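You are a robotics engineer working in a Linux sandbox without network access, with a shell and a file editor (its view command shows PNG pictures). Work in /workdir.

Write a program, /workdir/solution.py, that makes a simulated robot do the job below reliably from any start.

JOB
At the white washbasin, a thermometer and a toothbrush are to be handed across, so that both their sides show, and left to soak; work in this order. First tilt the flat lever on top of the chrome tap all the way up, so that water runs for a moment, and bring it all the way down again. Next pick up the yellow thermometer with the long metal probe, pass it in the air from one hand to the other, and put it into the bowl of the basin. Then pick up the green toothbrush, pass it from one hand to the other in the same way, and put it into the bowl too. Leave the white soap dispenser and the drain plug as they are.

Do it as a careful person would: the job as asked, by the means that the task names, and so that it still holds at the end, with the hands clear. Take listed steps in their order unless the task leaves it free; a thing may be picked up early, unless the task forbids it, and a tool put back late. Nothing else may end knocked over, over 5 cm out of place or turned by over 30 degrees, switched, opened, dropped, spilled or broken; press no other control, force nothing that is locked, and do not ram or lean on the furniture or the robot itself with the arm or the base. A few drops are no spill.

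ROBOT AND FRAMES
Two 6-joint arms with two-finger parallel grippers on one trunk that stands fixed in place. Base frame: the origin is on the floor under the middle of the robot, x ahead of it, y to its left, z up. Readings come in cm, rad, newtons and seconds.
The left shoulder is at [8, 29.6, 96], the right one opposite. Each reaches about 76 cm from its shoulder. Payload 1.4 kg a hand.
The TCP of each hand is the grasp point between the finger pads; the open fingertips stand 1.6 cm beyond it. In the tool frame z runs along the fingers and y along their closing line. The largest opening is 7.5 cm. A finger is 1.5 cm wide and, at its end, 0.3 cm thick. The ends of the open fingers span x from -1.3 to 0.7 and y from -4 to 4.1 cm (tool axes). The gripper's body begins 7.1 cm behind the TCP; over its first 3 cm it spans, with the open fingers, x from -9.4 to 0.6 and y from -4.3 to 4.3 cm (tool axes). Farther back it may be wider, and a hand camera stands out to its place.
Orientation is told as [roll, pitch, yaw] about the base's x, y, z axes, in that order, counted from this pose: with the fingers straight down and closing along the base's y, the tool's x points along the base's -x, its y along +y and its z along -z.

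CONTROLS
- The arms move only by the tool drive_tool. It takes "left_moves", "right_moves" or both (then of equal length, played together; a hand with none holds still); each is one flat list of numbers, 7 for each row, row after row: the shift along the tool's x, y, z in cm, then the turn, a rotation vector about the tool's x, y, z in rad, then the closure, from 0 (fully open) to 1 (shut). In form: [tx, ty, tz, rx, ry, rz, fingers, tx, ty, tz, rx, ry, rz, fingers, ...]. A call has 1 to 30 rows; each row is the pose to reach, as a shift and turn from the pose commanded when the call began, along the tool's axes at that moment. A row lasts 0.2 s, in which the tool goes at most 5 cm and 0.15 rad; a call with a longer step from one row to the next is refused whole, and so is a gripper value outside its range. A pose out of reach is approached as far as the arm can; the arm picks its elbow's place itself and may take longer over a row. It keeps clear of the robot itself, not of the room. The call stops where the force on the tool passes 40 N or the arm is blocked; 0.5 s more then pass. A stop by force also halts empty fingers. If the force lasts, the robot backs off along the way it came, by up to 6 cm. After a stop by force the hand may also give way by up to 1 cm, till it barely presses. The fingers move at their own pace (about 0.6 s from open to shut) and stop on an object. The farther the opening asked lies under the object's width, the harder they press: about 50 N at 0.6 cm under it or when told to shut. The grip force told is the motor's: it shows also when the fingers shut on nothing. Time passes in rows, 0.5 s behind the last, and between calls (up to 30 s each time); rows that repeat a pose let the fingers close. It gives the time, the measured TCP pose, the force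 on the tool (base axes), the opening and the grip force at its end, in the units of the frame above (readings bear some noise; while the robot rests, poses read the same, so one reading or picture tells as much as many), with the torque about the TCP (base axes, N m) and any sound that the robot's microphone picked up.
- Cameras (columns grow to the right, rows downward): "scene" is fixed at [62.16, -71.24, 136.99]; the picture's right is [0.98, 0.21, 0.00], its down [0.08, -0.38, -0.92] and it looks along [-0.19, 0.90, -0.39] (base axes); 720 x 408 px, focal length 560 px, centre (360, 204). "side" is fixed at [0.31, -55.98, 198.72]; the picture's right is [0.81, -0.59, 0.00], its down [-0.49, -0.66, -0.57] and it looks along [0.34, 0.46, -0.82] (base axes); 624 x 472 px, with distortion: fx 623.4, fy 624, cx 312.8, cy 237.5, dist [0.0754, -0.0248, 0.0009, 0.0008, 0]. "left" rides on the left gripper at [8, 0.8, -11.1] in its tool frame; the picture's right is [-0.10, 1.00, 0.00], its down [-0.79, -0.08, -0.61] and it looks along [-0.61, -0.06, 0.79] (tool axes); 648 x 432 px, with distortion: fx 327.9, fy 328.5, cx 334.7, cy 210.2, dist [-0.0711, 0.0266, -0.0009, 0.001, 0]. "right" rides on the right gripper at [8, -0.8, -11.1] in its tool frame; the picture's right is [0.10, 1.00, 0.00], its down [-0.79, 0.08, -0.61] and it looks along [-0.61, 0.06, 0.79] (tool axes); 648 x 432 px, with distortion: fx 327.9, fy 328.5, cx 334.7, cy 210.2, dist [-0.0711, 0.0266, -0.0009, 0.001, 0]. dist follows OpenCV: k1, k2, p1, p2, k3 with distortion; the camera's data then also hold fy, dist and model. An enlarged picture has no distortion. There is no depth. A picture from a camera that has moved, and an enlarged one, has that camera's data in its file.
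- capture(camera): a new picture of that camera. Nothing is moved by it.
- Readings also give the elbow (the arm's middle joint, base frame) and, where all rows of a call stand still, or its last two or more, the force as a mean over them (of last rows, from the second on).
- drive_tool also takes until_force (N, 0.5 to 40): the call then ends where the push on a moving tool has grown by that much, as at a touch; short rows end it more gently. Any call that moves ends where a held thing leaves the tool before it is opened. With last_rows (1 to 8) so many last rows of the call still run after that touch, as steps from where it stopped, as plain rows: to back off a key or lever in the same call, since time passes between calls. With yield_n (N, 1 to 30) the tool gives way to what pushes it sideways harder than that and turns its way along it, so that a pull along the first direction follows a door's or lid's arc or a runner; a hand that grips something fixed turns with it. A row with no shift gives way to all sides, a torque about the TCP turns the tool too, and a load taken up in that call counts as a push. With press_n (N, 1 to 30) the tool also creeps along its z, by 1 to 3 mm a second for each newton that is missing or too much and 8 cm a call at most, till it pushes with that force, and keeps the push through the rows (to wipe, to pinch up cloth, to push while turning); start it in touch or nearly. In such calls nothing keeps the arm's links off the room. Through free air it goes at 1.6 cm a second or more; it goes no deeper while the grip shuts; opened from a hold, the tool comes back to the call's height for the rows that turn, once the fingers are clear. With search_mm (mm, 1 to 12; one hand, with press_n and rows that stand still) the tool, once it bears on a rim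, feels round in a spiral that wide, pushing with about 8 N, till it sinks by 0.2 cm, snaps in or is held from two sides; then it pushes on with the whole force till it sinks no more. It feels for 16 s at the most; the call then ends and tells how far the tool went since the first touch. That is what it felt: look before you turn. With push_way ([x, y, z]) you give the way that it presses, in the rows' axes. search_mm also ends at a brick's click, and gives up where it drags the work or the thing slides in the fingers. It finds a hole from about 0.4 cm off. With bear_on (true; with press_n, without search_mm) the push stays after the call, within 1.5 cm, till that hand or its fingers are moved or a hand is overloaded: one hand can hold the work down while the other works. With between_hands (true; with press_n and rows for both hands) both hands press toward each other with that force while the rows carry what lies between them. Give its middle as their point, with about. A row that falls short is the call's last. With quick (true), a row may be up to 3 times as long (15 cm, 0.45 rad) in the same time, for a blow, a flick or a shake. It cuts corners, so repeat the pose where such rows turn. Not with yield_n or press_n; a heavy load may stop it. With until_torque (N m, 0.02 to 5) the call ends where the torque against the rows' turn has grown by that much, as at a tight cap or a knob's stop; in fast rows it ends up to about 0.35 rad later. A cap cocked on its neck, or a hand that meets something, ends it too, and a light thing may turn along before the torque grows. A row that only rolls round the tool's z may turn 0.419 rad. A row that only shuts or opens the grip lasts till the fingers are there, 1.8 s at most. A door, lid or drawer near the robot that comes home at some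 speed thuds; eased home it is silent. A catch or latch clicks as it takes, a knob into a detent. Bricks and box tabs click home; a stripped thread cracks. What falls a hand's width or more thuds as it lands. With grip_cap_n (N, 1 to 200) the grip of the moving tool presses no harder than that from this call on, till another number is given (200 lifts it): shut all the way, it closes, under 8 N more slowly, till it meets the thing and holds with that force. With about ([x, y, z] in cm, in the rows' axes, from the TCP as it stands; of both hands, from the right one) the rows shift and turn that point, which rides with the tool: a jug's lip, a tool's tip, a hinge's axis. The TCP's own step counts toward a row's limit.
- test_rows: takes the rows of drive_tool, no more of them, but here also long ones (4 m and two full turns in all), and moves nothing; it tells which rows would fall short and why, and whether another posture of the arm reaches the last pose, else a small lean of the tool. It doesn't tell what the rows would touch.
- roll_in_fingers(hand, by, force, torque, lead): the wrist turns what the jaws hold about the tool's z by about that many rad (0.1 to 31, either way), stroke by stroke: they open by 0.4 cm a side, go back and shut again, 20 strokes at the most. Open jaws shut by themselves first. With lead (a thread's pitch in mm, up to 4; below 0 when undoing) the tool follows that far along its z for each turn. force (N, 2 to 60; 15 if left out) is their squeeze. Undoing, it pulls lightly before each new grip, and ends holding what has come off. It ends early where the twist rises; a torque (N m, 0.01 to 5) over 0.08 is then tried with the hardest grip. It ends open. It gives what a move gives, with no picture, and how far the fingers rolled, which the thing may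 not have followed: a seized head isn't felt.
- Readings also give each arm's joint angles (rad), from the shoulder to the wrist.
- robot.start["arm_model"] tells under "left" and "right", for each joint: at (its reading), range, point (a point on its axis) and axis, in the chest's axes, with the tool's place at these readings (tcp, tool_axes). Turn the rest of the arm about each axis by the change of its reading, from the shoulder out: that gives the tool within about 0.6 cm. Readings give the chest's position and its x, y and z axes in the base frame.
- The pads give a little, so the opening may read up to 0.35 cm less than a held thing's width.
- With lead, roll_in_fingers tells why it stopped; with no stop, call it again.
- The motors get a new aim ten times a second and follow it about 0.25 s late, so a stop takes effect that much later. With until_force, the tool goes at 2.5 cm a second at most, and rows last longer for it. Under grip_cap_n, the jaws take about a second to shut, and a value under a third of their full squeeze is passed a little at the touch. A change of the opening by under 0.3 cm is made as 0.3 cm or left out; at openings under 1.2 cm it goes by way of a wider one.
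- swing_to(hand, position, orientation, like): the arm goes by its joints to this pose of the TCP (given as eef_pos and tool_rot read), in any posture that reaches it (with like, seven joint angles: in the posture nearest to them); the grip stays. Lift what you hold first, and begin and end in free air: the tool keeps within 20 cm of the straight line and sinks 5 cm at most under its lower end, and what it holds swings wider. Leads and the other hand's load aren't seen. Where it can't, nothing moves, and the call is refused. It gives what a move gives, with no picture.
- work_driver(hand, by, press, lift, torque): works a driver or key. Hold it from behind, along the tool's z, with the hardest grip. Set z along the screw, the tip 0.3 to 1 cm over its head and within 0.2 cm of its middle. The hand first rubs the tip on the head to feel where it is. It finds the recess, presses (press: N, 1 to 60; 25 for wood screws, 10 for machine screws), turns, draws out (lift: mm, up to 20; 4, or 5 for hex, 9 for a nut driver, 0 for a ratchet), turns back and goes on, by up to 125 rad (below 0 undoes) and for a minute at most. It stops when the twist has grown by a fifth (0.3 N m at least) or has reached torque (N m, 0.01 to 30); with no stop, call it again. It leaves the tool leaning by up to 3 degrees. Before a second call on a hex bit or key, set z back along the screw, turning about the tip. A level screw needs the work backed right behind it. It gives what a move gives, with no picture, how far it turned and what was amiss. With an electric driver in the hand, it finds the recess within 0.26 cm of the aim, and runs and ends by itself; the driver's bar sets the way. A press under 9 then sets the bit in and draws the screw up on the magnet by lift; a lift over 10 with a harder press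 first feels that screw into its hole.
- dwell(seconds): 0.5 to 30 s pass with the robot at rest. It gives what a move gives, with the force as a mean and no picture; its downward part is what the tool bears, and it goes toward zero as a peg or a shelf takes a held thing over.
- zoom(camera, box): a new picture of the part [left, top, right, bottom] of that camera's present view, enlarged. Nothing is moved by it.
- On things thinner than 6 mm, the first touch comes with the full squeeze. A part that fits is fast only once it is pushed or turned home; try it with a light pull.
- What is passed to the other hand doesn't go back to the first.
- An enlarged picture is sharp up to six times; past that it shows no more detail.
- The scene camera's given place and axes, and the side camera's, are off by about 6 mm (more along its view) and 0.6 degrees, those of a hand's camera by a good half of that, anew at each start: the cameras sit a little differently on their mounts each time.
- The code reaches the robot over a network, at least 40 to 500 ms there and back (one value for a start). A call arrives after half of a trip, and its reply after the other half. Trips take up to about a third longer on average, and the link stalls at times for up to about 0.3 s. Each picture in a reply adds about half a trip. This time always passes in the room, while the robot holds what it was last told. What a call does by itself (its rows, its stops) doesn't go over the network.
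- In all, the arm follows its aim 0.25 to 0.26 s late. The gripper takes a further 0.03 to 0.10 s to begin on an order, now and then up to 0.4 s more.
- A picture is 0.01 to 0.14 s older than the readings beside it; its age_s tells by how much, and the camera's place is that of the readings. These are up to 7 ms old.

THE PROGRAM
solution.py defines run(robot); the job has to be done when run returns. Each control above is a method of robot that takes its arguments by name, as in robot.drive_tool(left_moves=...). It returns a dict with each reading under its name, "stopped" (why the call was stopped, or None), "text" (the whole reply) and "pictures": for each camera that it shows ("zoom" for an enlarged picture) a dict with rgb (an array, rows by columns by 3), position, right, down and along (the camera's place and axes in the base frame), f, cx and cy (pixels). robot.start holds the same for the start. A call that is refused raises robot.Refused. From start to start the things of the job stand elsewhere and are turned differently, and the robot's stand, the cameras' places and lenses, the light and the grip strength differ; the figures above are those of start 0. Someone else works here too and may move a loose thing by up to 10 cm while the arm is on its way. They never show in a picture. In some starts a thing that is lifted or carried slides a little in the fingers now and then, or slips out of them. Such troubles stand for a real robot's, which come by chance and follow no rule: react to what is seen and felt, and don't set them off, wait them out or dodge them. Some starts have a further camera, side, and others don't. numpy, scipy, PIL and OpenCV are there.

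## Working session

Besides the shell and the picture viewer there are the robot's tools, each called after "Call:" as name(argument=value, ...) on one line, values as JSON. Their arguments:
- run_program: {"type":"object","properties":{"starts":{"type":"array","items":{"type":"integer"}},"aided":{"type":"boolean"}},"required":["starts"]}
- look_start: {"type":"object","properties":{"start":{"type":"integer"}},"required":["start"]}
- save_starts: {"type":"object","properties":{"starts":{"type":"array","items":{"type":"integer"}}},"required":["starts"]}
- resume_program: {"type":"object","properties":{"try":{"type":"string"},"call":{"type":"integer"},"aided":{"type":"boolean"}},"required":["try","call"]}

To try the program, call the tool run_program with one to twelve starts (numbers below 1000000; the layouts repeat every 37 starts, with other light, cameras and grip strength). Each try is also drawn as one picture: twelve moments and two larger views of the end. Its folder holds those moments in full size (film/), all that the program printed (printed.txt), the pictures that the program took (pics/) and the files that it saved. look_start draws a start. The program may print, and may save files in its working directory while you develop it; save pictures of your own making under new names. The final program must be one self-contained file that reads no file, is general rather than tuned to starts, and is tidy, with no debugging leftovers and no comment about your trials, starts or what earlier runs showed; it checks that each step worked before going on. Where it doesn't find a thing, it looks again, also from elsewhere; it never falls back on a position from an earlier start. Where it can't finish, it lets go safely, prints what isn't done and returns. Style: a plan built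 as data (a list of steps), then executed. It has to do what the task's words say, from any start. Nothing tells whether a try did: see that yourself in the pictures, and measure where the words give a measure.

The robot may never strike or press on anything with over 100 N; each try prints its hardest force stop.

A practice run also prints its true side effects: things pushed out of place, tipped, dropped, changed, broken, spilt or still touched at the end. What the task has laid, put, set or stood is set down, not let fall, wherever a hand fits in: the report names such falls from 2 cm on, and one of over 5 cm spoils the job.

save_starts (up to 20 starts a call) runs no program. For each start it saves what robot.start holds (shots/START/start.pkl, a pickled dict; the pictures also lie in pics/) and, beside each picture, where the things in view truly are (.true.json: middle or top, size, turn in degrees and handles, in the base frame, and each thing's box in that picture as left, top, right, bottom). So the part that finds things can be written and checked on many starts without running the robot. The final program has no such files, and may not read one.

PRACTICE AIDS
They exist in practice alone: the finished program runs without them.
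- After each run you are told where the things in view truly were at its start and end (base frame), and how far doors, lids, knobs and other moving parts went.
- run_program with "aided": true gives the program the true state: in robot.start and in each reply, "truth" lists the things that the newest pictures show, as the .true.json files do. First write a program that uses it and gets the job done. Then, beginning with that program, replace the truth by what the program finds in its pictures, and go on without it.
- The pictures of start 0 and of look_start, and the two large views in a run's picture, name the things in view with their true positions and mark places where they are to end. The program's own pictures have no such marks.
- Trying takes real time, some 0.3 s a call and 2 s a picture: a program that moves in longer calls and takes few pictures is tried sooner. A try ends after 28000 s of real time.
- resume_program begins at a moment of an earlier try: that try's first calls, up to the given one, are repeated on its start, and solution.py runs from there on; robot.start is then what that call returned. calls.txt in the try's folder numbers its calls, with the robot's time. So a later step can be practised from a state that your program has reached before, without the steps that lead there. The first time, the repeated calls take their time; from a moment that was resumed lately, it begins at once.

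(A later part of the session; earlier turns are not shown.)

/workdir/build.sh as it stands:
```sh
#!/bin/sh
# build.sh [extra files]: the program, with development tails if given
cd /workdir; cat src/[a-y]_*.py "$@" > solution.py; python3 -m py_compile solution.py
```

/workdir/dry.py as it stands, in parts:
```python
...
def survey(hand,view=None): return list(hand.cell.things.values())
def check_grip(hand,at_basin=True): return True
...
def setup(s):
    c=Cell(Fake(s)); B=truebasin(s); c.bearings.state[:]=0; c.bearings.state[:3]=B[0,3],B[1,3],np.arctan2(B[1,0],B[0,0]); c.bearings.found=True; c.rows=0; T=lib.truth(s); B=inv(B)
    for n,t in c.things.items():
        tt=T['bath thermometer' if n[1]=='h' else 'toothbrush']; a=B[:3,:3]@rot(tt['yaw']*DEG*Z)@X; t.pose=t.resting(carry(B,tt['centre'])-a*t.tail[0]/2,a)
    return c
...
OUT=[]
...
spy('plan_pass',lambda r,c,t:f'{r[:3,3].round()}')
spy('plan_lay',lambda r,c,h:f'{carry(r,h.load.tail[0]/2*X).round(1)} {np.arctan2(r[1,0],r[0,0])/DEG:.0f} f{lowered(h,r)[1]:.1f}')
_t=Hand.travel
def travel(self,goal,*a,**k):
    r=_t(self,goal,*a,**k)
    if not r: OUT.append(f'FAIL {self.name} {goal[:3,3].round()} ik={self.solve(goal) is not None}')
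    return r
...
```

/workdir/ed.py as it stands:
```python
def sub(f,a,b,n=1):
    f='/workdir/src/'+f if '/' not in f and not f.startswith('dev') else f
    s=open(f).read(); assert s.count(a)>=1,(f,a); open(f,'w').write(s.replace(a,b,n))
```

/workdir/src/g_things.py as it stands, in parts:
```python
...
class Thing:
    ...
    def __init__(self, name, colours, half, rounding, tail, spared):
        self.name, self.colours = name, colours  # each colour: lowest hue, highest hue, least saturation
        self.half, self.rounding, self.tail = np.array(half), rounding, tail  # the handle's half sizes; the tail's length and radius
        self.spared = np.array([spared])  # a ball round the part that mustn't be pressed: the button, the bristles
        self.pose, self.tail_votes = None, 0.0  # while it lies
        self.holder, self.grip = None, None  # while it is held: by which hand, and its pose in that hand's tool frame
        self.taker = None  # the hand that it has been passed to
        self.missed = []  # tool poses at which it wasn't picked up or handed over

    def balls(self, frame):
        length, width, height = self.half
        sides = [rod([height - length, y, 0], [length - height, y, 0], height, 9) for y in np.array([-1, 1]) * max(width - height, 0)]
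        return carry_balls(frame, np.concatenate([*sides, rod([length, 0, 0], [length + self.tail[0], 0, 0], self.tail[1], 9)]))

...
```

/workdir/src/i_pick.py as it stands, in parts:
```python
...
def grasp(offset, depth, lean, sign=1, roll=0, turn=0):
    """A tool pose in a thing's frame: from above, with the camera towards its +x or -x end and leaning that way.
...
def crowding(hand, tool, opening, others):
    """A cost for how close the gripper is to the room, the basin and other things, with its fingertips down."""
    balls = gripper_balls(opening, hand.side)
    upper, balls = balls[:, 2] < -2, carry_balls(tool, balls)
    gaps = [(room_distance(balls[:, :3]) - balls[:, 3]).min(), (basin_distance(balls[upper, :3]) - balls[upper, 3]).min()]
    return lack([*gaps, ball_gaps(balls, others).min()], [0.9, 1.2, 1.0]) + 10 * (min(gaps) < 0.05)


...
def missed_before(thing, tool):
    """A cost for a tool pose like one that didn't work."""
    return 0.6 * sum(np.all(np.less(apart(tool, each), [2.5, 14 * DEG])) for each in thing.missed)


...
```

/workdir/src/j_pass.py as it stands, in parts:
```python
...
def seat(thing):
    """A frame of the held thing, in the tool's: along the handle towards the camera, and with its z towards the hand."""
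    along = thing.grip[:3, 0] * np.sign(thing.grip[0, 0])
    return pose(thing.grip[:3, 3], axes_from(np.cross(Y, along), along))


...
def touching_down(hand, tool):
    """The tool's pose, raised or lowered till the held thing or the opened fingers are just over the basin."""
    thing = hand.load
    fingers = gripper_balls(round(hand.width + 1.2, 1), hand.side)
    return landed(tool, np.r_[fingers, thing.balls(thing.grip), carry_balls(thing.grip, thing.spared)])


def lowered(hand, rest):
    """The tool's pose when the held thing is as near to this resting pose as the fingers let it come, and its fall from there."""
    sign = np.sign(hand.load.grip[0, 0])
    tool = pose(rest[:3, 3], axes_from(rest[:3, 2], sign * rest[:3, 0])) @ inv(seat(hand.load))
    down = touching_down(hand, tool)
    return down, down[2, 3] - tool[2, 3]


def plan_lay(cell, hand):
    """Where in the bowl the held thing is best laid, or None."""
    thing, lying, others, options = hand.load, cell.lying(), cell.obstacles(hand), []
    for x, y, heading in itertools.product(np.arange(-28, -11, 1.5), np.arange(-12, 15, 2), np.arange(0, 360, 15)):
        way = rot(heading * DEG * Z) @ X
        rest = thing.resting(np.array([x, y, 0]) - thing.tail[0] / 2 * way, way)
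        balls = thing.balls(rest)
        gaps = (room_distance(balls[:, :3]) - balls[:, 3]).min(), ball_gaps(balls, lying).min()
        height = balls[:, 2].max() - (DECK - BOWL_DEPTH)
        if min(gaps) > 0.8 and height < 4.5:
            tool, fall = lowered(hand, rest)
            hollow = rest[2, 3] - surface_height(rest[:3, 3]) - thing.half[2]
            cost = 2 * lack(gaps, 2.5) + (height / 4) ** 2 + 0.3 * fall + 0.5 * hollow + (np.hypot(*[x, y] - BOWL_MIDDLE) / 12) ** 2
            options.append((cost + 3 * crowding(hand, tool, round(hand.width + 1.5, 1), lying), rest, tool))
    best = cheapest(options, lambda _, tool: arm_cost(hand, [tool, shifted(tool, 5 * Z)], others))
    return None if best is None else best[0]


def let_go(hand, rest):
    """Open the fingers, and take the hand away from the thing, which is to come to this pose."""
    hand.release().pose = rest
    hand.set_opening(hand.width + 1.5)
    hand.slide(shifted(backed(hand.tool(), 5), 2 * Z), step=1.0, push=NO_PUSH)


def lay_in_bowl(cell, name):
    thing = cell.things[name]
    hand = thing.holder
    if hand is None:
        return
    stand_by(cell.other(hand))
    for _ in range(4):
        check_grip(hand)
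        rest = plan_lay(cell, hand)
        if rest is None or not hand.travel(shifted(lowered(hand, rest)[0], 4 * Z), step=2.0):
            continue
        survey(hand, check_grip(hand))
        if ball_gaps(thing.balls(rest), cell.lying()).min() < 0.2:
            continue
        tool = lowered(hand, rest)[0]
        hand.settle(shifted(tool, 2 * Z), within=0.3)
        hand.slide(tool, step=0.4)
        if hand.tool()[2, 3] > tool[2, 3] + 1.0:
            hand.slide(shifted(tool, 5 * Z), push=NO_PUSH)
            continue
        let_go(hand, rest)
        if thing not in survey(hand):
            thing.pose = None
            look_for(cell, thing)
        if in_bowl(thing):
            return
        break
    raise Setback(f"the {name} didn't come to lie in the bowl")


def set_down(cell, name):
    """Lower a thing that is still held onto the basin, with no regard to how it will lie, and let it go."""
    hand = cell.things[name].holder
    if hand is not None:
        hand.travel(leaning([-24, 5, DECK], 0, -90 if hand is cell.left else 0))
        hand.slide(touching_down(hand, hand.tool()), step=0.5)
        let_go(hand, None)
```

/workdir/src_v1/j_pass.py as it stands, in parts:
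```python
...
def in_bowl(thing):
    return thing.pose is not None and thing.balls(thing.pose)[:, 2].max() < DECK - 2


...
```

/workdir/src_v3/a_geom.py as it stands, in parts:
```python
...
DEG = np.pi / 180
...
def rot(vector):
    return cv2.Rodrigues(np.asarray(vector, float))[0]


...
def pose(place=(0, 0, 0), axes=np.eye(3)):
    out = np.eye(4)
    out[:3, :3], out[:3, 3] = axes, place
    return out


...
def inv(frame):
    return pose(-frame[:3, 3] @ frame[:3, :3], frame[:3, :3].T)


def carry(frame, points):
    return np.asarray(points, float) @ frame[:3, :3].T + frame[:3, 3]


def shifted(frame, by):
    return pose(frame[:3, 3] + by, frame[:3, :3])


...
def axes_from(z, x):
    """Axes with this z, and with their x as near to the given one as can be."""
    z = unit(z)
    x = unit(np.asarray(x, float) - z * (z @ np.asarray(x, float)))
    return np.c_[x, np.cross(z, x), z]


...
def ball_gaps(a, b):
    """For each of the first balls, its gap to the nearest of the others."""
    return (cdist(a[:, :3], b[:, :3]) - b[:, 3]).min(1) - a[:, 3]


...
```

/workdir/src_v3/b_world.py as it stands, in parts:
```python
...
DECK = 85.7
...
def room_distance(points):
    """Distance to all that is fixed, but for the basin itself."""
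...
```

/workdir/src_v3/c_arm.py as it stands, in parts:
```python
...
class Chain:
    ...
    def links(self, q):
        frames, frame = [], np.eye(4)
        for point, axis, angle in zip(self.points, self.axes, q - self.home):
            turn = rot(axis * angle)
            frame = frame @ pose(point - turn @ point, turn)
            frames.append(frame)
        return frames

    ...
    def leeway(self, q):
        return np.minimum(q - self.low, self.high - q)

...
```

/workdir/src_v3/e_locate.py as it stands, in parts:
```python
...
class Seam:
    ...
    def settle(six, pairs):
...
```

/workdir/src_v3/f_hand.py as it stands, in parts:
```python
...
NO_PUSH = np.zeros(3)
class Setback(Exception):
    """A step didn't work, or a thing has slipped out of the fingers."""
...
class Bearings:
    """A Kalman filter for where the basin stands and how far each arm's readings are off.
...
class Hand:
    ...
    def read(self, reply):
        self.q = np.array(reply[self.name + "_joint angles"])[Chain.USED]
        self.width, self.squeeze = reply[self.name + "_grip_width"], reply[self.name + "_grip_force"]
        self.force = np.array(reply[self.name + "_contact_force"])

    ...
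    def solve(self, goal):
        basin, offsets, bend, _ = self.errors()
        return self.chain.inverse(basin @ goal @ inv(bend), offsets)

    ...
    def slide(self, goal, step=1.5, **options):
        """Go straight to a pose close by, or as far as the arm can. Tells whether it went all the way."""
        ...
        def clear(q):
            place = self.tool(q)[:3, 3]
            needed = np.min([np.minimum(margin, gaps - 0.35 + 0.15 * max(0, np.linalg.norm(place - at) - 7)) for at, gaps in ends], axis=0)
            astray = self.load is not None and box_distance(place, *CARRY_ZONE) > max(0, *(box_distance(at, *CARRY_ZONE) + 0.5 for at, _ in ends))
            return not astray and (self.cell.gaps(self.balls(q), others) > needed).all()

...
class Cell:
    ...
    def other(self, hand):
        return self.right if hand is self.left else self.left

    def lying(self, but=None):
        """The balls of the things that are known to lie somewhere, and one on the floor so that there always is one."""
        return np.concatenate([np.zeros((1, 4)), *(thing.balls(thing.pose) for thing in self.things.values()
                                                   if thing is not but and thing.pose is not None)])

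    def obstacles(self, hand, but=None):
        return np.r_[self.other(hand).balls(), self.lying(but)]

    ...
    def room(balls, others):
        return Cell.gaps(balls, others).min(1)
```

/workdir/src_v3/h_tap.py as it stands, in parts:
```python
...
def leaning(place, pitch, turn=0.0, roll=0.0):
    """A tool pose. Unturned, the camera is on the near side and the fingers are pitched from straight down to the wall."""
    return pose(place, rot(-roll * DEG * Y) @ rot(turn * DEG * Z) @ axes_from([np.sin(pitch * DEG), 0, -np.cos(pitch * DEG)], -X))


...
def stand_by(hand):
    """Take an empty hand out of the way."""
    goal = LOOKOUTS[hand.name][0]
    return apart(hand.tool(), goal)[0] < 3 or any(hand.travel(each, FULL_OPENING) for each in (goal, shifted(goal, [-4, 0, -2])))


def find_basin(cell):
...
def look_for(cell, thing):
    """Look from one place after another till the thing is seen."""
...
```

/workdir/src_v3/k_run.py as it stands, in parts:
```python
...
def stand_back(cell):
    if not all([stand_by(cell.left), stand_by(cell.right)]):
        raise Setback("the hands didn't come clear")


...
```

```bash
cd /workdir && cat > t47.py <<'E'
"""lay plans over many grips"""
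exec(open('/workdir/dry.py').read().split("if __name__")[0])
rng=np.random.default_rng(int(os.environ.get('SEED',0)))
who=sys.argv[1]
for s in map(int,sys.argv[2:]):
    c=setup(s); find_basin(c); stand_back(c); c.bearings.state[3:]=rng.normal(0,1,30)*np.r_[Bearings.HAND_SPREAD,Bearings.HAND_SPREAD]
    g=c.left if who=='l' else c.right; q0=g.q
    for n in c.things:
        t=c.things[n]; g.q=q0
        off=rng.uniform(-1,1)*(t.half[0]-1.7); sign=rng.choice([-1,1]); lean=rng.uniform(12,38)
        t.grip=inv(pose(axes=rot(np.pi*X))@grasp(off,.3,lean,sign)); t.pose=None; t.holder=g; g.load=t; g.width=2*t.half[1]
        OUT.clear(); rest=plan_lay(c,g)
        line=f'{s:3d} {n[:4]} off{off:5.1f} sg{sign:+d} lean{lean:3.0f} '+OUT[-1]
        if rest is not None:
            tool=lowered(g,rest)[0]; q=g.solve(tool); b=t.balls(rest)
            line+=f' m{g.chain.leeway(q).min():.2f} link{c.room(g.links(q),c.obstacles(g))} plug{(room_distance(b[:,:3])-b[:,3]).min():.1f} other{ball_gaps(b,c.lying()).min():.1f}'
        print(line,flush=True)
        g.load=None; t.holder=None; t.pose=rest
E
python3 t47.py l $(seq 0 11) & python3 t47.py r $(seq 20 31) > o1.txt; wait; cat o1.txt
```

```text
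  0 ther off  1.0 sg+1 lean 16 lay 5.6s None
  0 toot off  2.0 sg-1 lean 26 lay 5.5s [-16.   10.   77.8] -45 f0.2 m0.44 link[ 1.54 13.38 12.44] plug5.9 other78.0
  1 ther off  0.9 sg+1 lean 36 lay 5.0s [-23.5   4.   76.6] 75 f1.0 m0.53 link[ 5.01 15.06  7.19] plug2.6 other18.2
  1 toot off -1.2 sg-1 lean 15 lay 4.3s [-26.5   6.   77.2] -105 f0.5 m0.64 link[ 7.91 15.84  4.9 ] plug6.9 other1.6
  2 ther off  1.6 sg-1 lean 19 lay 5.0s [-22.    4.   76.5] -105 f1.0 m0.52 link[ 3.4  15.15  7.24] plug2.3 other16.0
  2 toot off  0.4 sg+1 lean 24 lay 4.9s [-25.    8.   77.3] 75 f0.4 m0.40 link[ 8.26 15.44  3.27] plug5.9 other2.1
  3 ther off  2.4 sg+1 lean 26 lay 5.9s [-23.5   6.   76.9] 60 f0.9 m0.41 link[ 4.84 15.41  4.99] plug4.5 other16.8
  3 toot off  0.9 sg-1 lean 34 lay 4.1s [-13.    4.   77.6] -60 f0.4 m1.07 link[ 1.13 12.41 11.37] plug3.2 other2.0
  4 ther off -1.6 sg-1 lean 33 lay 5.5s [-25.   -2.   76.5] -105 f1.1 m0.97 link[ 4.1  14.66  8.02] plug2.6 other18.8
  4 toot off  1.5 sg+1 lean 37 lay 4.9s [-17.5   6.   76.9] 135 f0.4 m0.84 link[ 3.41 14.1   8.49] plug1.9 other2.0
  5 ther off -0.0 sg+1 lean 17 lay 4.9s [-20.5  12.   77.7] 15 f0.7 m0.39 link[ 6.55 16.29  6.13] plug9.7 other10.1
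  5 toot off -1.0 sg+1 lean 14 lay 3.9s None
  6 ther off -0.1 sg+1 lean 28 lay 4.8s [-20.5  10.   77.3] 30 f0.8 m0.49 link[ 3.52 16.45  7.68] plug7.3 other10.9
  6 toot off  1.4 sg+1 lean 36 lay 4.6s [-25.    2.   77.4] 45 f0.4 m0.48 link[ 1.54 14.51  9.73] plug4.2 other1.2
  7 ther off  2.5 sg+1 lean 25 lay 5.0s [-23.5   6.   76.9] 60 f0.9 m0.41 link[ 5.15 15.3   4.69] plug4.5 other16.2
  7 toot off  2.3 sg+1 lean 36 lay 4.3s [-25.   10.   78.1] 45 f0.3 m1.03 link[ 5.05 13.82  9.27] plug9.9 other1.2
  8 ther off -1.9 sg-1 lean 19 lay 5.1s [-14.5   4.   77.1] -60 f1.0 m0.39 link[ 1.77 12.88 11.24] plug2.3 other12.6
  8 toot off -2.8 sg+1 lean 34 lay 4.1s [-25.   12.   78.5] 45 f0.4 m0.49 link[ 6.93 12.98  6.56] plug11.3 other3.6
  9 ther off  2.2 sg-1 lean 27 lay 4.8s [-23.5   2.   76.3] -90 f1.0 m0.63 link[ 4.85 14.73  6.29] plug2.4 other19.3
  9 toot off  1.8 sg-1 lean 16 lay 3.4s [-17.5  12.   77.9] -30 f0.1 m0.68 link[ 1.45 16.7  11.64] plug8.5 other2.8
 10 ther off  1.7 sg+1 lean 24 lay 4.8s [-22.    8.   77.2] 45 f0.8 m0.45 link[ 3.93 16.13  6.43] plug5.6 other13.2
 10 toot off  2.9 sg-1 lean 30 lay 5.0s [-25.   10.   78.2] -135 f0.1 m1.02 link[ 4.77 14.16  9.73] plug9.9 other1.9
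 11 ther off  0.1 sg+1 lean 32 lay 6.5s [-17.5  12.   77.9] 150 f0.6 m0.45 link[ 1.37 13.36 12.02] plug7.7 other8.3
 11 toot off -3.0 sg-1 lean 27 lay 5.2s [-23.5   2.   76.5] -105 f0.8 m0.41 link[ 3.23 12.29  9.45] plug2.9 other3.0
 20 ther off  1.0 sg+1 lean 16 lay 4.4s [-25.   -0.   76.5] 90 f1.0 m0.79 link[ 3.11 16.45 21.91] plug2.8 other22.1
 20 toot off  2.0 sg-1 lean 26 lay 3.4s [-17.5   8.   77.1] -45 f0.3 m1.11 link[ 2.97 16.87 14.43] plug3.4 other3.7
 21 ther off  0.9 sg+1 lean 36 lay 4.9s [-25.   -2.   76.6] 105 f1.1 m1.08 link[ 2.47 15.95 15.83] plug2.6 other21.8
 21 toot off -1.2 sg-1 lean 15 lay 4.2s [-17.5   8.   77.1] -45 f0.5 m0.84 link[ 2.27 15.75 14.74] plug3.4 other7.0
 22 ther off  1.6 sg-1 lean 19 lay 3.7s [-25.   -2.   76.6] -75 f1.0 m0.86 link[ 2.31 16.96 18.58] plug3.4 other24.0
 22 toot off  0.4 sg+1 lean 24 lay 3.1s [-19.   10.   77.3] 165 f0.2 m1.04 link[ 1.86 16.93 13.97] plug7.4 other4.1
 23 ther off  2.4 sg+1 lean 26 lay 4.7s [-25.   -2.   76.5] -105 f1.1 m0.27 link[ 2.29 14.24 26.81] plug2.6 other21.4
 23 toot off  0.9 sg-1 lean 34 lay 5.0s [-14.5   4.   77.1] -60 f0.4 m1.04 link[ 4.15 15.13 12.87] plug2.0 other4.3
 24 ther off -1.6 sg-1 lean 33 lay 5.5s [-25.   -2.   76.5] -105 f1.1 m0.47 link[ 2.79 13.82  8.68] plug2.6 other18.9
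 24 toot off  1.5 sg+1 lean 37 lay 5.1s [-17.5   6.   76.9] 135 f0.4 m1.19 link[ 2.2  15.77 15.7 ] plug1.9 other2.0
 25 ther off -0.0 sg+1 lean 17 lay 4.2s [-25.   -0.   76.5] 90 f1.0 m0.69 link[ 3.81 16.13 18.25] plug2.8 other21.9
 25 toot off -1.0 sg+1 lean 14 lay 4.2s [-20.5  12.   77.6] 180 f0.3 m0.58 link[ 3.83 12.16 10.53] plug10.2 other2.3
 26 ther off -0.1 sg+1 lean 28 lay 5.0s [-25.   -2.   76.6] 105 f1.1 m1.15 link[ 2.52 16.51 21.66] plug2.6 other24.8
 26 toot off  1.4 sg+1 lean 36 lay 4.3s [-19.    6.   76.8] 150 f0.4 m1.29 link[ 2.64 15.53 17.23] plug2.4 other2.6
 27 ther off  2.5 sg+1 lean 25 lay 5.2s [-25.   -2.   76.6] 105 f1.1 m0.90 link[ 2.58 16.62 17.47] plug2.6 other23.2
 27 toot off  2.3 sg+1 lean 36 lay 5.0s [-17.5   6.   76.9] 135 f0.4 m1.26 link[ 1.7  15.82 15.19] plug1.9 other5.6
 28 ther off -1.9 sg-1 lean 19 lay 5.7s [-25.    2.   76.5] -90 f1.0 m0.73 link[ 2.5  16.04 13.86] plug3.9 other20.7
 28 toot off -2.8 sg+1 lean 34 lay 4.9s [-28.    0.   76.9] 90 f1.5 m1.02 link[ 4.95 15.54 16.81] plug6.5 other1.2
 29 ther off  2.2 sg-1 lean 27 lay 5.8s [-25.    2.   76.5] -90 f1.0 m0.72 link[ 2.13 15.61 11.77] plug3.9 other20.6
 29 toot off  1.8 sg-1 lean 16 lay 4.9s [-17.5   8.   77.1] -45 f0.3 m0.76 link[ 1.58 15.66 14.26] plug3.4 other1.7
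 30 ther off  1.7 sg+1 lean 24 lay 5.7s [-25.   -2.   76.6] 105 f1.1 m0.94 link[ 1.84 16.99 19.73] plug2.6 other24.2
 30 toot off  2.9 sg-1 lean 30 lay 4.3s [-17.5   6.   76.9] -45 f0.3 m1.21 link[ 2.18 16.84 14.35] plug2.0 other5.5
 31 ther off  0.1 sg+1 lean 32 lay 5.4s [-25.   -2.   76.5] -105 f1.1 m0.30 link[ 2.37 14.11 16.19] plug2.6 other18.8
 31 toot off -3.0 sg-1 lean 27 lay 4.6s [-11.5   0.   77.4] -75 f1.0 m0.55 link[ 3.61  6.41 11.22] plug2.6 other7.4
```

```bash
cd /workdir && python3 - <<'E'
from ed import sub
sub('j_pass.py','''def lowered(hand, rest):
    """The tool's pose when the held thing is as near to this resting pose as the fingers let it come, and its fall from there."""
    sign = np.sign(hand.load.grip[0, 0])
    tool = pose(rest[:3, 3], axes_from(rest[:3, 2], sign * rest[:3, 0])) @ inv(seat(hand.load))
''','''def lowered(hand, rest, tilt):
    """The tool's pose when the held thing, so tilted, is as near to a resting pose as it can come; and its fall from there."""
    sign = np.sign(hand.load.grip[0, 0])
    tool = pose(rest[:3, 3], axes_from(rest[:3, 2], sign * rest[:3, 0]) @ rot(tilt * DEG * Y)) @ inv(seat(hand.load))
''')
sub('j_pass.py','def plan_lay(cell, hand):','def plan_lay(cell, hand, tilt):')
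sub('j_pass.py','''            tool, fall = lowered(hand, rest)
''','''            tool, fall = lowered(hand, rest, tilt)
''')
sub('j_pass.py','''            options.append((cost + 3 * crowding(hand, tool, round(hand.width + 1.5, 1), lying), rest, tool))
''','''            cost += 3 * crowding(hand, tool, round(hand.width + 1.5, 1), lying) + missed_before(thing, tool)
            options.append((cost, rest, tool))
''')
sub('j_pass.py','''def lay_in_bowl(cell, name):
    thing = cell.things[name]
    hand = thing.holder
    if hand is None:
        return
    stand_by(cell.other(hand))
    for _ in range(4):
        check_grip(hand)
        rest = plan_lay(cell, hand)
        if rest is None or not hand.travel(shifted(lowered(hand, rest)[0], 4 * Z), step=2.0):
            continue
        survey(hand, check_grip(hand))
        if ball_gaps(thing.balls(rest), cell.lying()).min() < 0.2:
            continue
        tool = lowered(hand, rest)[0]
        hand.settle(shifted(tool, 2 * Z), within=0.3)
        hand.slide(tool, step=0.4)
        if hand.tool()[2, 3] > tool[2, 3] + 1.0:
            hand.slide(shifted(tool, 5 * Z), push=NO_PUSH)
            continue
        let_go(hand, rest)
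        if thing not in survey(hand):
            thing.pose = None
            look_for(cell, thing)
        if in_bowl(thing):
            return
        break
    raise Setback(f"the {name} didn't come to lie in the bowl")


def set_down(cell, name):
    """Lower a thing that is still held onto the basin, with no regard to how it will lie, and let it go."""
    hand = cell.things[name].holder
    if hand is not None:
        hand.travel(leaning([-24, 5, DECK], 0, -90 if hand is cell.left else 0))
        hand.slide(touching_down(hand, hand.tool()), step=0.5)
        let_go(hand, None)
''','''def bring_down(hand, rest, tilt):
    """Carry the held thing over its place, see that this is free, and lower it there. Tells whether it got there."""
    if not hand.travel(shifted(lowered(hand, rest, tilt)[0], 4 * Z), step=2.0):
        return False
    survey(hand, check_grip(hand))
    if ball_gaps(hand.load.balls(rest), hand.cell.lying()).min() < 0.2:
        return False
    tool = lowered(hand, rest, tilt)[0]
    hand.settle(shifted(tool, 2 * Z), within=0.3)
    hand.slide(tool, step=0.4)
    if hand.tool()[2, 3] < tool[2, 3] + 1.0:
        return True
    hand.slide(shifted(tool, 5 * Z), push=NO_PUSH)
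    return False


def lay_in_bowl(cell, name):
    thing = cell.things[name]
    hand = thing.holder
    if hand is None:
        return
    stand_by(cell.other(hand))
    for tilt in (0, 0, -12, 0, 12, -24):
        check_grip(hand)
        rest = plan_lay(cell, hand, tilt)
        if rest is not None and bring_down(hand, rest, tilt):
            let_go(hand, rest)
            if thing not in survey(hand):
                thing.pose = None
                look_for(cell, thing)
            break
        if rest is not None:
            thing.missed.append(lowered(hand, rest, tilt)[0])
    if not in_bowl(thing):
        raise Setback(f"the {name} didn't come to lie in the bowl")


def set_down(cell, name):
    """Lower a thing that is still held straight onto the basin, and let it go."""
    hand = cell.things[name].holder
    if hand is not None:
        hand.slide(touching_down(hand, hand.tool()), step=0.5)
        let_go(hand, None)
''')
sub('g_things.py',"# tool poses at which it wasn't picked up or handed over","# tool poses at which a step with it didn't work")
sub('/workdir/dry.py',"lambda r,c,h:f'{carry(r,h.load.tail[0]/2*X).round(1)} {np.arctan2(r[1,0],r[0,0])/DEG:.0f} f{lowered(h,r)[1]:.1f}'","lambda r,c,h,t:f'{carry(r,h.load.tail[0]/2*X).round(1)} {np.arctan2(r[1,0],r[0,0])/DEG:.0f} t{t} f{lowered(h,r,t)[1]:.1f}'")
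sub('/workdir/t47.py',"OUT.clear(); rest=plan_lay(c,g)","tl=float(os.environ.get('T',0)); OUT.clear(); rest=plan_lay(c,g,tl)")
sub('/workdir/t47.py',"lowered(g,rest)[0]","lowered(g,rest,tl)[0]")
sub('/workdir/t47.py',"lean=rng.uniform(12,38)","lean=rng.uniform(*eval(os.environ.get('L','12,38')))")
E
L=5,16 T=-12 python3 t47.py l $(seq 0 5) & L=5,16 T=12 python3 t47.py l $(seq 0 5) > o1.txt; wait; cat o1.txt
```

```text
  0 ther off  1.0 sg+1 lean  6 lay 4.6s [-22.   10.   77.6] -150 t-12.0 f1.4 m0.18 link[ 2.66 13.11 13.14] plug8.6 other12.2
  0 toot off  2.0 sg-1 lean 11 lay 4.4s None
  1 ther off  0.9 sg+1 lean 15 lay 5.0s [-19.   10.   77.4] -15 t-12.0 f1.4 m0.36 link[ 9.44 15.51  4.6 ] plug7.8 other9.5
  1 toot off -1.2 sg-1 lean  6 lay 4.6s [-19.  14.  78.] 165 t-12.0 f2.4 m0.24 link[ 4.55 16.73 10.12] plug11.3 other2.0
  2 ther off  1.6 sg-1 lean  8 lay 5.3s [-20.5  10.   77.5] -165 t-12.0 f2.7 m0.32 link[ 4.28 16.42  6.75] plug7.9 other10.3
  2 toot off  0.4 sg+1 lean 10 lay 4.9s [-22.   14.   78.3] -165 t-12.0 f1.1 m0.40 link[ 2.23 15.04 13.6 ] plug12.7 other2.4
  3 ther off  2.4 sg+1 lean 11 lay 5.7s [-19.   10.   77.4] -15 t-12.0 f1.4 m0.33 link[ 9.02 15.55  4.24] plug7.8 other10.3
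  3 toot off  0.9 sg-1 lean 14 lay 4.7s [-19.  14.  78.] 165 t-12.0 f2.4 m0.20 link[ 3.9  17.42  9.09] plug11.3 other2.0
  4 ther off -1.6 sg-1 lean 14 lay 5.5s [-23.5   8.   77.5] -135 t-12.0 f2.8 m0.37 link[ 2.97 17.34  6.89] plug7.5 other13.8
  4 toot off  1.5 sg+1 lean 16 lay 4.5s None
  5 ther off -0.0 sg+1 lean  7 lay 3.5s [-23.5   8.   77.9] -150 t-12.0 f1.5 m0.18 link[ 1.22 12.5   6.36] plug7.1 other13.1
  5 toot off -1.0 sg+1 lean  6 lay 3.1s None
  0 ther off  1.0 sg+1 lean  6 lay 6.6s None
  0 toot off  2.0 sg-1 lean 11 lay 6.5s [-17.5  12.   77.9] -30 t12.0 f1.1 m0.42 link[ 3.11 15.05 10.95] plug8.5 other78.3
  1 ther off  0.9 sg+1 lean 15 lay 5.8s [-22.    8.   77.2] 45 t12.0 f2.7 m0.43 link[ 4.56 16.74  6.27] plug5.6 other13.2
  1 toot off -1.2 sg-1 lean  6 lay 4.9s [-23.5  12.   78.1] -135 t12.0 f1.1 m0.78 link[ 4.89 16.49 10.17] plug10.3 other2.1
  2 ther off  1.6 sg-1 lean  8 lay 5.2s [-22.    4.   76.5] -105 t12.0 f1.6 m0.57 link[ 3.32 16.04  7.02] plug2.3 other16.0
  2 toot off  0.4 sg+1 lean 10 lay 4.8s [-25.  10.  78.] 60 t12.0 f2.3 m0.63 link[ 8.68 17.48  2.36] plug8.5 other1.9
  3 ther off  2.4 sg+1 lean 11 lay 5.2s [-20.5  10.   77.3] 30 t12.0 f2.8 m0.42 link[ 2.83 16.91  6.49] plug7.3 other11.3
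  3 toot off  0.9 sg-1 lean 14 lay 4.1s [-25.    2.   77.5] -135 t12.0 f1.1 m0.49 link[ 0.99 15.57  8.04] plug4.2 other1.1
  4 ther off -1.6 sg-1 lean 14 lay 4.6s [-23.5   0.   76.3] -90 t12.0 f1.7 m0.83 link[ 5.83 15.58  6.  ] plug2.4 other19.4
  4 toot off  1.5 sg+1 lean 16 lay 3.6s [-17.5   8.   77.1] 135 t12.0 f2.5 m0.68 link[ 0.99 16.3   8.68] plug3.4 other2.2
  5 ther off -0.0 sg+1 lean  7 lay 4.5s [-20.5  12.   77.7] 15 t12.0 f2.7 m0.36 link[ 5.87 17.96  5.93] plug9.7 other10.1
  5 toot off -1.0 sg+1 lean  6 lay 3.2s None
```

```bash
cd /workdir && python3 - <<'E'
from ed import sub
sub('j_pass.py','(0, 0, -12, 0, 12, -24)','(0, 0, 12, -12, 24, 0)')
E
export OMP_NUM_THREADS=1 OPENBLAS_NUM_THREADS=1; timeout 560 python3 dry.py $(seq 0 18) > o1.txt 2>&1 & timeout 560 python3 dry.py $(seq 19 36) > o2.txt 2>&1; wait; cat o1.txt o2.txt | cut -c1-200
```

```text
0
    pick 1.3s l [ 1.6 13. ] off -1.4 sg +1 lean 31 roll  11 turn 9 w4.2 | pass 0.3s [-18.   7.  92.] | lay 4.8s [-25.   -2.   76.6] 105 t0 f1.1
    pick 1.2s l [-9.3 24.8] off  3.2 sg +1 lean 22 roll   0 turn -0 w3.2 | pass 0.4s [-22.  10.  93.] | lay 3.1s [-19.   10.   77.3] 165 t0 f0.2
1
    pick 0.9s l [1.3 8.4] off  2.5 sg +1 lean 31 roll  11 turn 9 w4.2 | pass 0.2s [-24.   9.  93.] | lay 3.2s [-25.   -0.   76.5] 90 t0 f1.0
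    pick 1.3s l [-4.7 11.4] off  3.4 sg +1 lean 33 roll   0 turn 0 w3.2 | pass 0.3s [-25.  10.  93.] | lay 2.8s [-19.   10.   77.2] 150 t0 f0.3
2
    pick 0.8s l [2.  8.4] off  2.5 sg +1 lean 33 roll  11 turn 0 w4.2 | pass 0.2s [-24.   9.  93.] | lay 5.5s [-25.   -0.   76.5] 90 t0 f1.0
    pick 0.8s l [-4.7 19.2] off  3.4 sg +1 lean 33 roll   0 turn 0 w3.2 | pass 0.2s [-25.  10.  93.] | lay 2.7s [-19.   10.   77.2] 150 t0 f0.3
3
    pick 0.8s l [1.8 6.8] off  2.5 sg +1 lean 31 roll  11 turn 9 w4.2 | pass 0.2s [-24.   9.  93.] | lay 3.2s [-25.   -0.   76.5] 90 t0 f1.0
    pick 0.8s l [-3.5  8.7] off  3.4 sg +1 lean 33 roll   0 turn 0 w3.2 | pass 0.2s [-25.  10.  93.] | lay 2.8s [-19.   10.   77.2] 150 t0 f0.3
4
    pick 0.8s l [ 0.8 10.8] off  2.6 sg +1 lean 40 roll   6 turn 9 w4.8 | pass 0.2s [-24.   9.  93.] | lay 3.1s [-25.   -0.   76.5] 90 t0 f1.0
    pick 0.8s l [-4.7 12.4] off  3.4 sg +1 lean 33 roll   0 turn 0 w3.2 | pass 0.3s [-25.  10.  93.] | lay 2.5s [-19.   10.   77.2] 150 t0 f0.3
5
    pick 0.8s l [ 0.5 15.4] off -2.5 sg -1 lean 33 roll   6 turn -0 w4.8 | pass 0.2s [-21.   9.  93.] | lay 2.9s [-25.    2.   76.5] -90 t0 f1.0
    pick 0.8s l [-4.7 10.4] off  3.4 sg +1 lean 33 roll   0 turn 0 w3.2 | pass 0.2s [-25.  10.  93.] | lay 2.7s [-28.    0.   76.9] 90 t0 f1.5
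6
    pick 0.8s l [ 2.7 15.1] off -2.6 sg -1 lean 39 roll  14 turn -9 w4.2 | pass 0.2s [-21.  10.  93.] | lay 3.0s [-25.    2.   76.5] -90 t0 f1.0
    pick 0.8s l [-4.7 12.7] off  3.4 sg +1 lean 33 roll   0 turn 0 w3.2 | pass 0.3s [-25.  10.  93.] | lay 2.5s [-28.    0.   76.9] 90 t0 f1.5
7
    pick 0.8s l [-1.  22.4] off -2.3 sg -1 lean 22 roll   6 turn 0 w4.2 | pass 0.2s [-21.   9.  93.] | lay 4.3s [-25.    2.   76.5] -90 t0 f1.0
    pick 0.8s l [-4.7 12.3] off  3.4 sg +1 lean 33 roll   0 turn 0 w3.2 | pass 0.4s [-25.  10.  93.] | lay 2.5s [-28.    0.   76.9] 90 t0 f1.5
8
    pick 0.8s l [ 0.8 12.2] off  2.6 sg +1 lean 40 roll   6 turn 9 w4.8 | pass 0.2s [-24.  10.  93.] | lay 3.4s [-25.   -0.   76.5] 90 t0 f1.0
    pick 0.8s l [-4.7 13.7] off  3.4 sg +1 lean 33 roll   0 turn 0 w3.2 | pass 0.2s [-22.  10.  93.] | lay 4.6s [-19.   10.   77.2] 150 t0 f0.3
9
    pick 1.5s l [ 2.6 20.9] off -2.3 sg -1 lean 22 roll  17 turn 0 w3.8 | pass 0.3s [-21.   9.  93.] | lay 3.4s [-25.    2.   76.5] -90 t0 f1.0
    pick 0.8s l [-4.7 12.3] off  3.4 sg +1 lean 33 roll   0 turn 0 w3.2 | pass 0.2s [-25.  10.  93.] | lay 2.7s [-28.    0.   76.9] 90 t0 f1.5
10
    pick 0.8s l [1.7 9.3] off -1.4 sg +1 lean 31 roll  11 turn 9 w4.2 | pass 0.2s [-18.   7.  92.] | lay 3.0s [-25.   -2.   76.6] 105 t0 f1.1
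    pick 0.8s l [-4.7 13. ] off  3.4 sg +1 lean 33 roll   0 turn 0 w3.2 | pass 0.2s [-25.  10.  93.] | lay 2.7s [-19.   10.   77.3] 165 t0 f0.2
11
    pick 0.8s l [ 2.1 26.6] off  1.5 sg -1 lean 22 roll  14 turn 0 w3.8 | pass 0.3s [-18.   7.  92.] | lay 4.8s [-25.   -4.   76.5] -90 t0 f1.0
    pick 0.8s l [-4.7 12. ] off  3.4 sg +1 lean 33 roll   0 turn 0 w3.2 | pass 0.2s [-22.  10.  93.] | lay 3.3s [-19.   10.   77.3] 165 t0 f0.2
12
    pick 1.1s l [-0.  14.2] off -2.5 sg -1 lean 33 roll   0 turn -0 w3.8 | pass 0.3s [-21.   9.  93.] | lay 3.1s [-25.   -2.   76.6] -75 t0 f1.0
    pick 0.8s l [-4.6 11.6] off  3.4 sg +1 lean 33 roll   0 turn 0 w3.2 | pass 0.2s [-22.  10.  93.] | lay 2.7s [-19.   10.   77.3] 165 t0 f0.2
13
    pick 0.8s l [ 0.7 10.6] off  2.6 sg +1 lean 40 roll   6 turn 9 w4.8 | pass 0.2s [-24.   9.  93.] | lay 3.1s [-25.   -0.   76.5] 90 t0 f1.0
    pick 0.8s l [-4.7 12.3] off  3.4 sg +1 lean 33 roll   0 turn 0 w3.2 | pass 0.2s [-25.  10.  93.] | lay 2.6s [-19.   10.   77.2] 150 t0 f0.3
14
    pick 0.8s l [ 2.3 13.4] off -1.5 sg +1 lean 22 roll  17 turn -0 w3.8 | pass 0.3s [-21.   7.  95.] | lay 3.1s [-25.   -2.   76.6] 105 t0 f1.1
    pick 0.8s l [-4.7 10.2] off  3.4 sg +1 lean 33 roll   0 turn 0 w3.2 | pass 0.2s [-25.  10.  93.] | lay 2.8s [-19.   10.   77.3] 165 t0 f0.2
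15
    pick 0.8s l [ 1.5 21.3] off -2.5 sg -1 lean 33 roll  11 turn -0 w4.2 | pass 0.2s [-21.   9.  93.] | lay 3.1s [-25.    2.   76.5] -90 t0 f1.0
    pick 0.8s l [-3.  15.9] off  3.4 sg +1 lean 33 roll   0 turn 0 w3.2 | pass 0.2s [-25.  10.  93.] | lay 2.7s [-28.    0.   76.9] 90 t0 f1.5
16
    pick 0.8s l [2.  7.6] off -1.2 sg +1 lean 39 roll  17 turn 9 w4.2 | pass 0.2s [-18.   7.  92.] | lay 3.2s [-25.   -2.   76.6] 105 t0 f1.1
    pick 0.8s l [-2.1 15.4] off  3.4 sg +1 lean 33 roll   6 turn 0 w3.2 | pass 0.2s [-22.  10.  93.] | lay 2.8s [-19.   10.   77.3] 165 t0 f0.2
17
    pick 0.8s l [ 2.7 19.9] off  1.7 sg -1 lean 10 roll  17 turn -0 w3.8 | pass 0.3s [-21.  11.  95.] | lay 3.8s [-25.   -2.   76.5] -90 t0 f1.0
    pick 1.3s l [-4.7 13.8] off  3.4 sg +1 lean 33 roll   0 turn 0 w3.2 | pass 0.4s [-25.  10.  93.] | lay 3.7s [-19.   10.   77.3] 165 t0 f0.2
18
    pick 0.9s l [0.8 8.3] off  2.5 sg +1 lean 33 roll  11 turn 0 w3.8 | pass 0.2s [-24.   9.  93.] | lay 3.2s [-25.   -0.   76.5] 90 t0 f1.0
    pick 0.8s l [-2.8 10.6] off  2.2 sg -1 lean 33 roll   0 turn -0 w3.2 | pass 0.2s [-18.   7.  92.] | lay 2.8s [-11.5   0.   77.4] -75 t0 f0.9
19
    pick 1.1s l [ 3.  16.8] off  1.4 sg -1 lean 30 roll  17 turn -9 w3.8 | pass 0.3s [-18.   7.  92.] | lay 4.5s [-25.   -2.   76.5] -90 t0 f1.0
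    pick 1.2s l [-2.6 10.8] off  3.4 sg +1 lean 33 roll   0 turn 0 w3.2 | pass 0.3s [-22.  10.  93.] | lay 3.3s [-19.   10.   77.3] 165 t0 f0.2
20
    pick 0.8s l [ 1.4 22.8] off -2.5 sg -1 lean 33 roll  11 turn -0 w4.2 | pass 0.2s [-21.   9.  93.] | lay 3.2s [-25.    2.   76.5] -90 t0 f1.0
    pick 0.8s l [-4.7 18.4] off  3.4 sg +1 lean 33 roll   0 turn 0 w3.2 | pass 0.2s [-25.  10.  93.] | lay 4.4s [-28.    0.   76.9] 90 t0 f1.5
21
    pick 0.9s l [0.8 8.8] off  2.6 sg +1 lean 40 roll   6 turn 9 w4.8 | pass 0.2s [-24.  10.  93.] | lay 3.1s [-25.   -0.   76.5] 90 t0 f1.0
    pick 0.8s l [-4.7 10.4] off  3.4 sg +1 lean 33 roll   0 turn 0 w3.2 | pass 0.2s [-22.  10.  93.] | lay 4.3s [-19.   10.   77.2] 150 t0 f0.3
22
    pick 0.8s l [ 1. 21.] off -2.7 sg -1 lean 42 roll   6 turn -0 w4.8 | pass 0.2s [-21.   9.  93.] | lay 3.3s [-22.    4.   76.5] 60 t0 f1.0
    pick 1.2s l [-3.9 23. ] off -3.4 sg -1 lean 33 roll   0 turn -0 w3.2 | pass 0.3s [-22.  10.  93.] | lay 3.8s [-13.    6.   77.2] -75 t0 f0.5
23
    pick 1.3s l [-0.9 19. ] off  1.3 sg -1 lean 33 roll   6 turn 0 w4.8 | pass 0.3s [-18.   7.  92.] | lay 4.8s [-25.   -2.   76.5] -90 t0 f1.0
    pick 1.2s l [-10.8  26.3] off -3.2 sg -1 lean 22 roll   0 turn 0 w3.2 | pass 0.3s [-22.  10.  93.] | lay 3.8s [-17.5   6.   76.9] -45 t0 f0.3
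24
    pick 1.1s l [ 3.3 13.7] off  2.7 sg +1 lean 42 roll  14 turn 0 w3.8 | pass 0.3s [-24.  10.  93.] | lay 4.4s [-25.   -0.   76.5] 90 t0 f1.0
    pick 1.2s l [-4.7 14.2] off  3.4 sg +1 lean 33 roll   0 turn 0 w3.2 | pass 0.3s [-25.  10.  93.] | lay 3.6s [-19.   10.   77.2] 150 t0 f0.3
25
    pick 1.1s l [-0.7 19. ] off  1.3 sg -1 lean 33 roll   6 turn -0 w4.2 | pass 0.3s [-18.   7.  92.] | lay 2.9s [-25.   -2.   76.5] -90 t0 f1.0
    pick 0.8s l [-4.6 12.1] off  3.4 sg +1 lean 33 roll   0 turn 0 w3.2 | pass 0.2s [-22.  10.  93.] | lay 2.6s [-19.   10.   77.3] 165 t0 f0.2
26
    pick 0.8s l [-0.8 18.2] off  1.3 sg -1 lean 33 roll   6 turn 0 w4.2 | pass 0.2s [-18.   7.  92.] | lay 4.2s [-25.   -2.   76.5] -90 t0 f1.0
    pick 1.1s l [-4.7 19.1] off  3.4 sg +1 lean 33 roll   0 turn 0 w3.2 | pass 0.3s [-25.  10.  93.] | lay 2.5s [-19.   10.   77.3] 165 t0 f0.2
27
    pick 0.8s l [ 3.  22.6] off  1.6 sg -1 lean 19 roll  17 turn -9 w3.8 | pass 0.3s [-18.   7.  92.] | lay 3.0s [-25.   -4.   76.5] -90 t0 f1.0
    pick 0.8s l [-3.5  9.5] off  3.4 sg +1 lean 33 roll   0 turn 0 w3.2 | pass 0.2s [-22.  10.  93.] | lay 2.7s [-19.   10.   77.3] 165 t0 f0.2
28
    pick 1.6s l [-0.  14.8] off  2.5 sg +1 lean 33 roll   6 turn -0 w4.8 | pass 0.4s [-24.   9.  93.] | lay 4.6s [-25.   -0.   76.5] 90 t0 f1.0
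    pick 0.8s l [-4.7 18.9] off  3.4 sg +1 lean 33 roll   0 turn 0 w3.2 | pass 0.2s [-25.  10.  93.] | lay 2.6s [-19.   10.   77.2] 150 t0 f0.3
29
    pick 0.8s l [ 0.8 11.8] off  2.6 sg +1 lean 40 roll   6 turn 9 w4.8 | pass 0.2s [-24.   9.  93.] | lay 2.9s [-25.   -0.   76.5] 90 t0 f1.0
    pick 0.8s l [-4.7 13.4] off  3.4 sg +1 lean 33 roll   0 turn 0 w3.2 | pass 0.2s [-25.  10.  93.] | lay 2.7s [-19.   10.   77.2] 150 t0 f0.3
30
    pick 0.8s l [ 2.4 13.1] off -1.5 sg +1 lean 22 roll  17 turn 0 w3.8 | pass 0.3s [-21.   7.  95.] | lay 3.2s [-25.   -2.   76.6] 105 t0 f1.1
    pick 0.8s l [-3.4 23.5] off -3.2 sg -1 lean 22 roll   6 turn 0 w3.2 | pass 0.2s [-21.  10.  93.] | lay 2.7s [-17.5   6.   76.9] -45 t0 f0.3
31
    pick 0.8s l [ 0.6 13.9] off  2.5 sg +1 lean 33 roll   6 turn -0 w4.8 | pass 0.2s [-24.   9.  93.] | lay 3.1s [-25.   -0.   76.5] 90 t0 f1.0
    pick 0.8s l [-4.7 13. ] off  3.4 sg +1 lean 33 roll   0 turn 0 w3.2 | pass 0.2s [-25.  10.  93.] | lay 4.7s [-19.   10.   77.2] 150 t0 f0.3
32
    pick 0.9s l [ 1.8 16.2] off -1.5 sg +1 lean 22 roll  14 turn -0 w3.8 | pass 0.3s [-21.   7.  95.] | lay 3.2s [-25.   -2.   76.6] 105 t0 f1.1
    pick 0.8s l [-4.7 10.6] off  3.4 sg +1 lean 33 roll   0 turn 0 w3.2 | pass 0.2s [-25.  10.  93.] | lay 2.8s [-19.   10.   77.3] 165 t0 f0.2
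33
    pick 0.8s l [ 2.6 17.6] off  1.7 sg -1 lean 10 roll  17 turn -0 w3.8 | pass 0.3s [-21.  11.  95.] | lay 3.2s [-25.   -2.   76.5] -90 t0 f1.0
    pick 0.8s l [-4.4 18.9] off -3.4 sg -1 lean 33 roll   0 turn -0 w3.2 | pass 0.2s [-22.  10.  93.] | lay 3.8s [-17.5   6.   76.9] -45 t0 f0.3
34
    pick 0.9s l [ 0.2 21.9] off  1.3 sg -1 lean 32 roll   6 turn -9 w4.8 | pass 0.2s [-18.   7.  92.] | lay 3.2s [-25.   -2.   76.5] -90 t0 f1.0
    pick 0.8s l [-4.4 20.6] off -3.4 sg -1 lean 33 roll   0 turn -0 w3.2 | pass 0.3s [-22.  10.  93.] | lay 4.2s [-17.5   6.   76.9] -45 t0 f0.3
35
    pick 1.3s l [ 1.6 10.1] off -1.2 sg +1 lean 39 roll  14 turn 9 w4.2 | pass 0.3s [-18.   7.  92.] | lay 4.7s [-25.   -2.   76.6] 105 t0 f1.1
    pick 0.8s l [-3.3 16.2] off  3.4 sg +1 lean 33 roll   0 turn 0 w3.2 | pass 0.2s [-22.  10.  93.] | lay 2.9s [-19.   10.   77.3] 165 t0 f0.2
36
    pick 1.6s l [0.8 9.4] off  2.5 sg +1 lean 32 roll   6 turn 9 w4.2 | pass 0.4s [-24.   9.  93.] | lay 4.5s [-25.   -0.   76.5] 90 t0 f1.0
    pick 0.8s l [-3.3  8.5] off  3.4 sg +1 lean 33 roll   0 turn 0 w3.2 | pass 0.2s [-25.  10.  93.] | lay 3.0s [-19.   10.   77.2] 150 t0 f0.3
```

```bash
cd /workdir && ./build.sh devtail.py
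```

```text
(no output)
```

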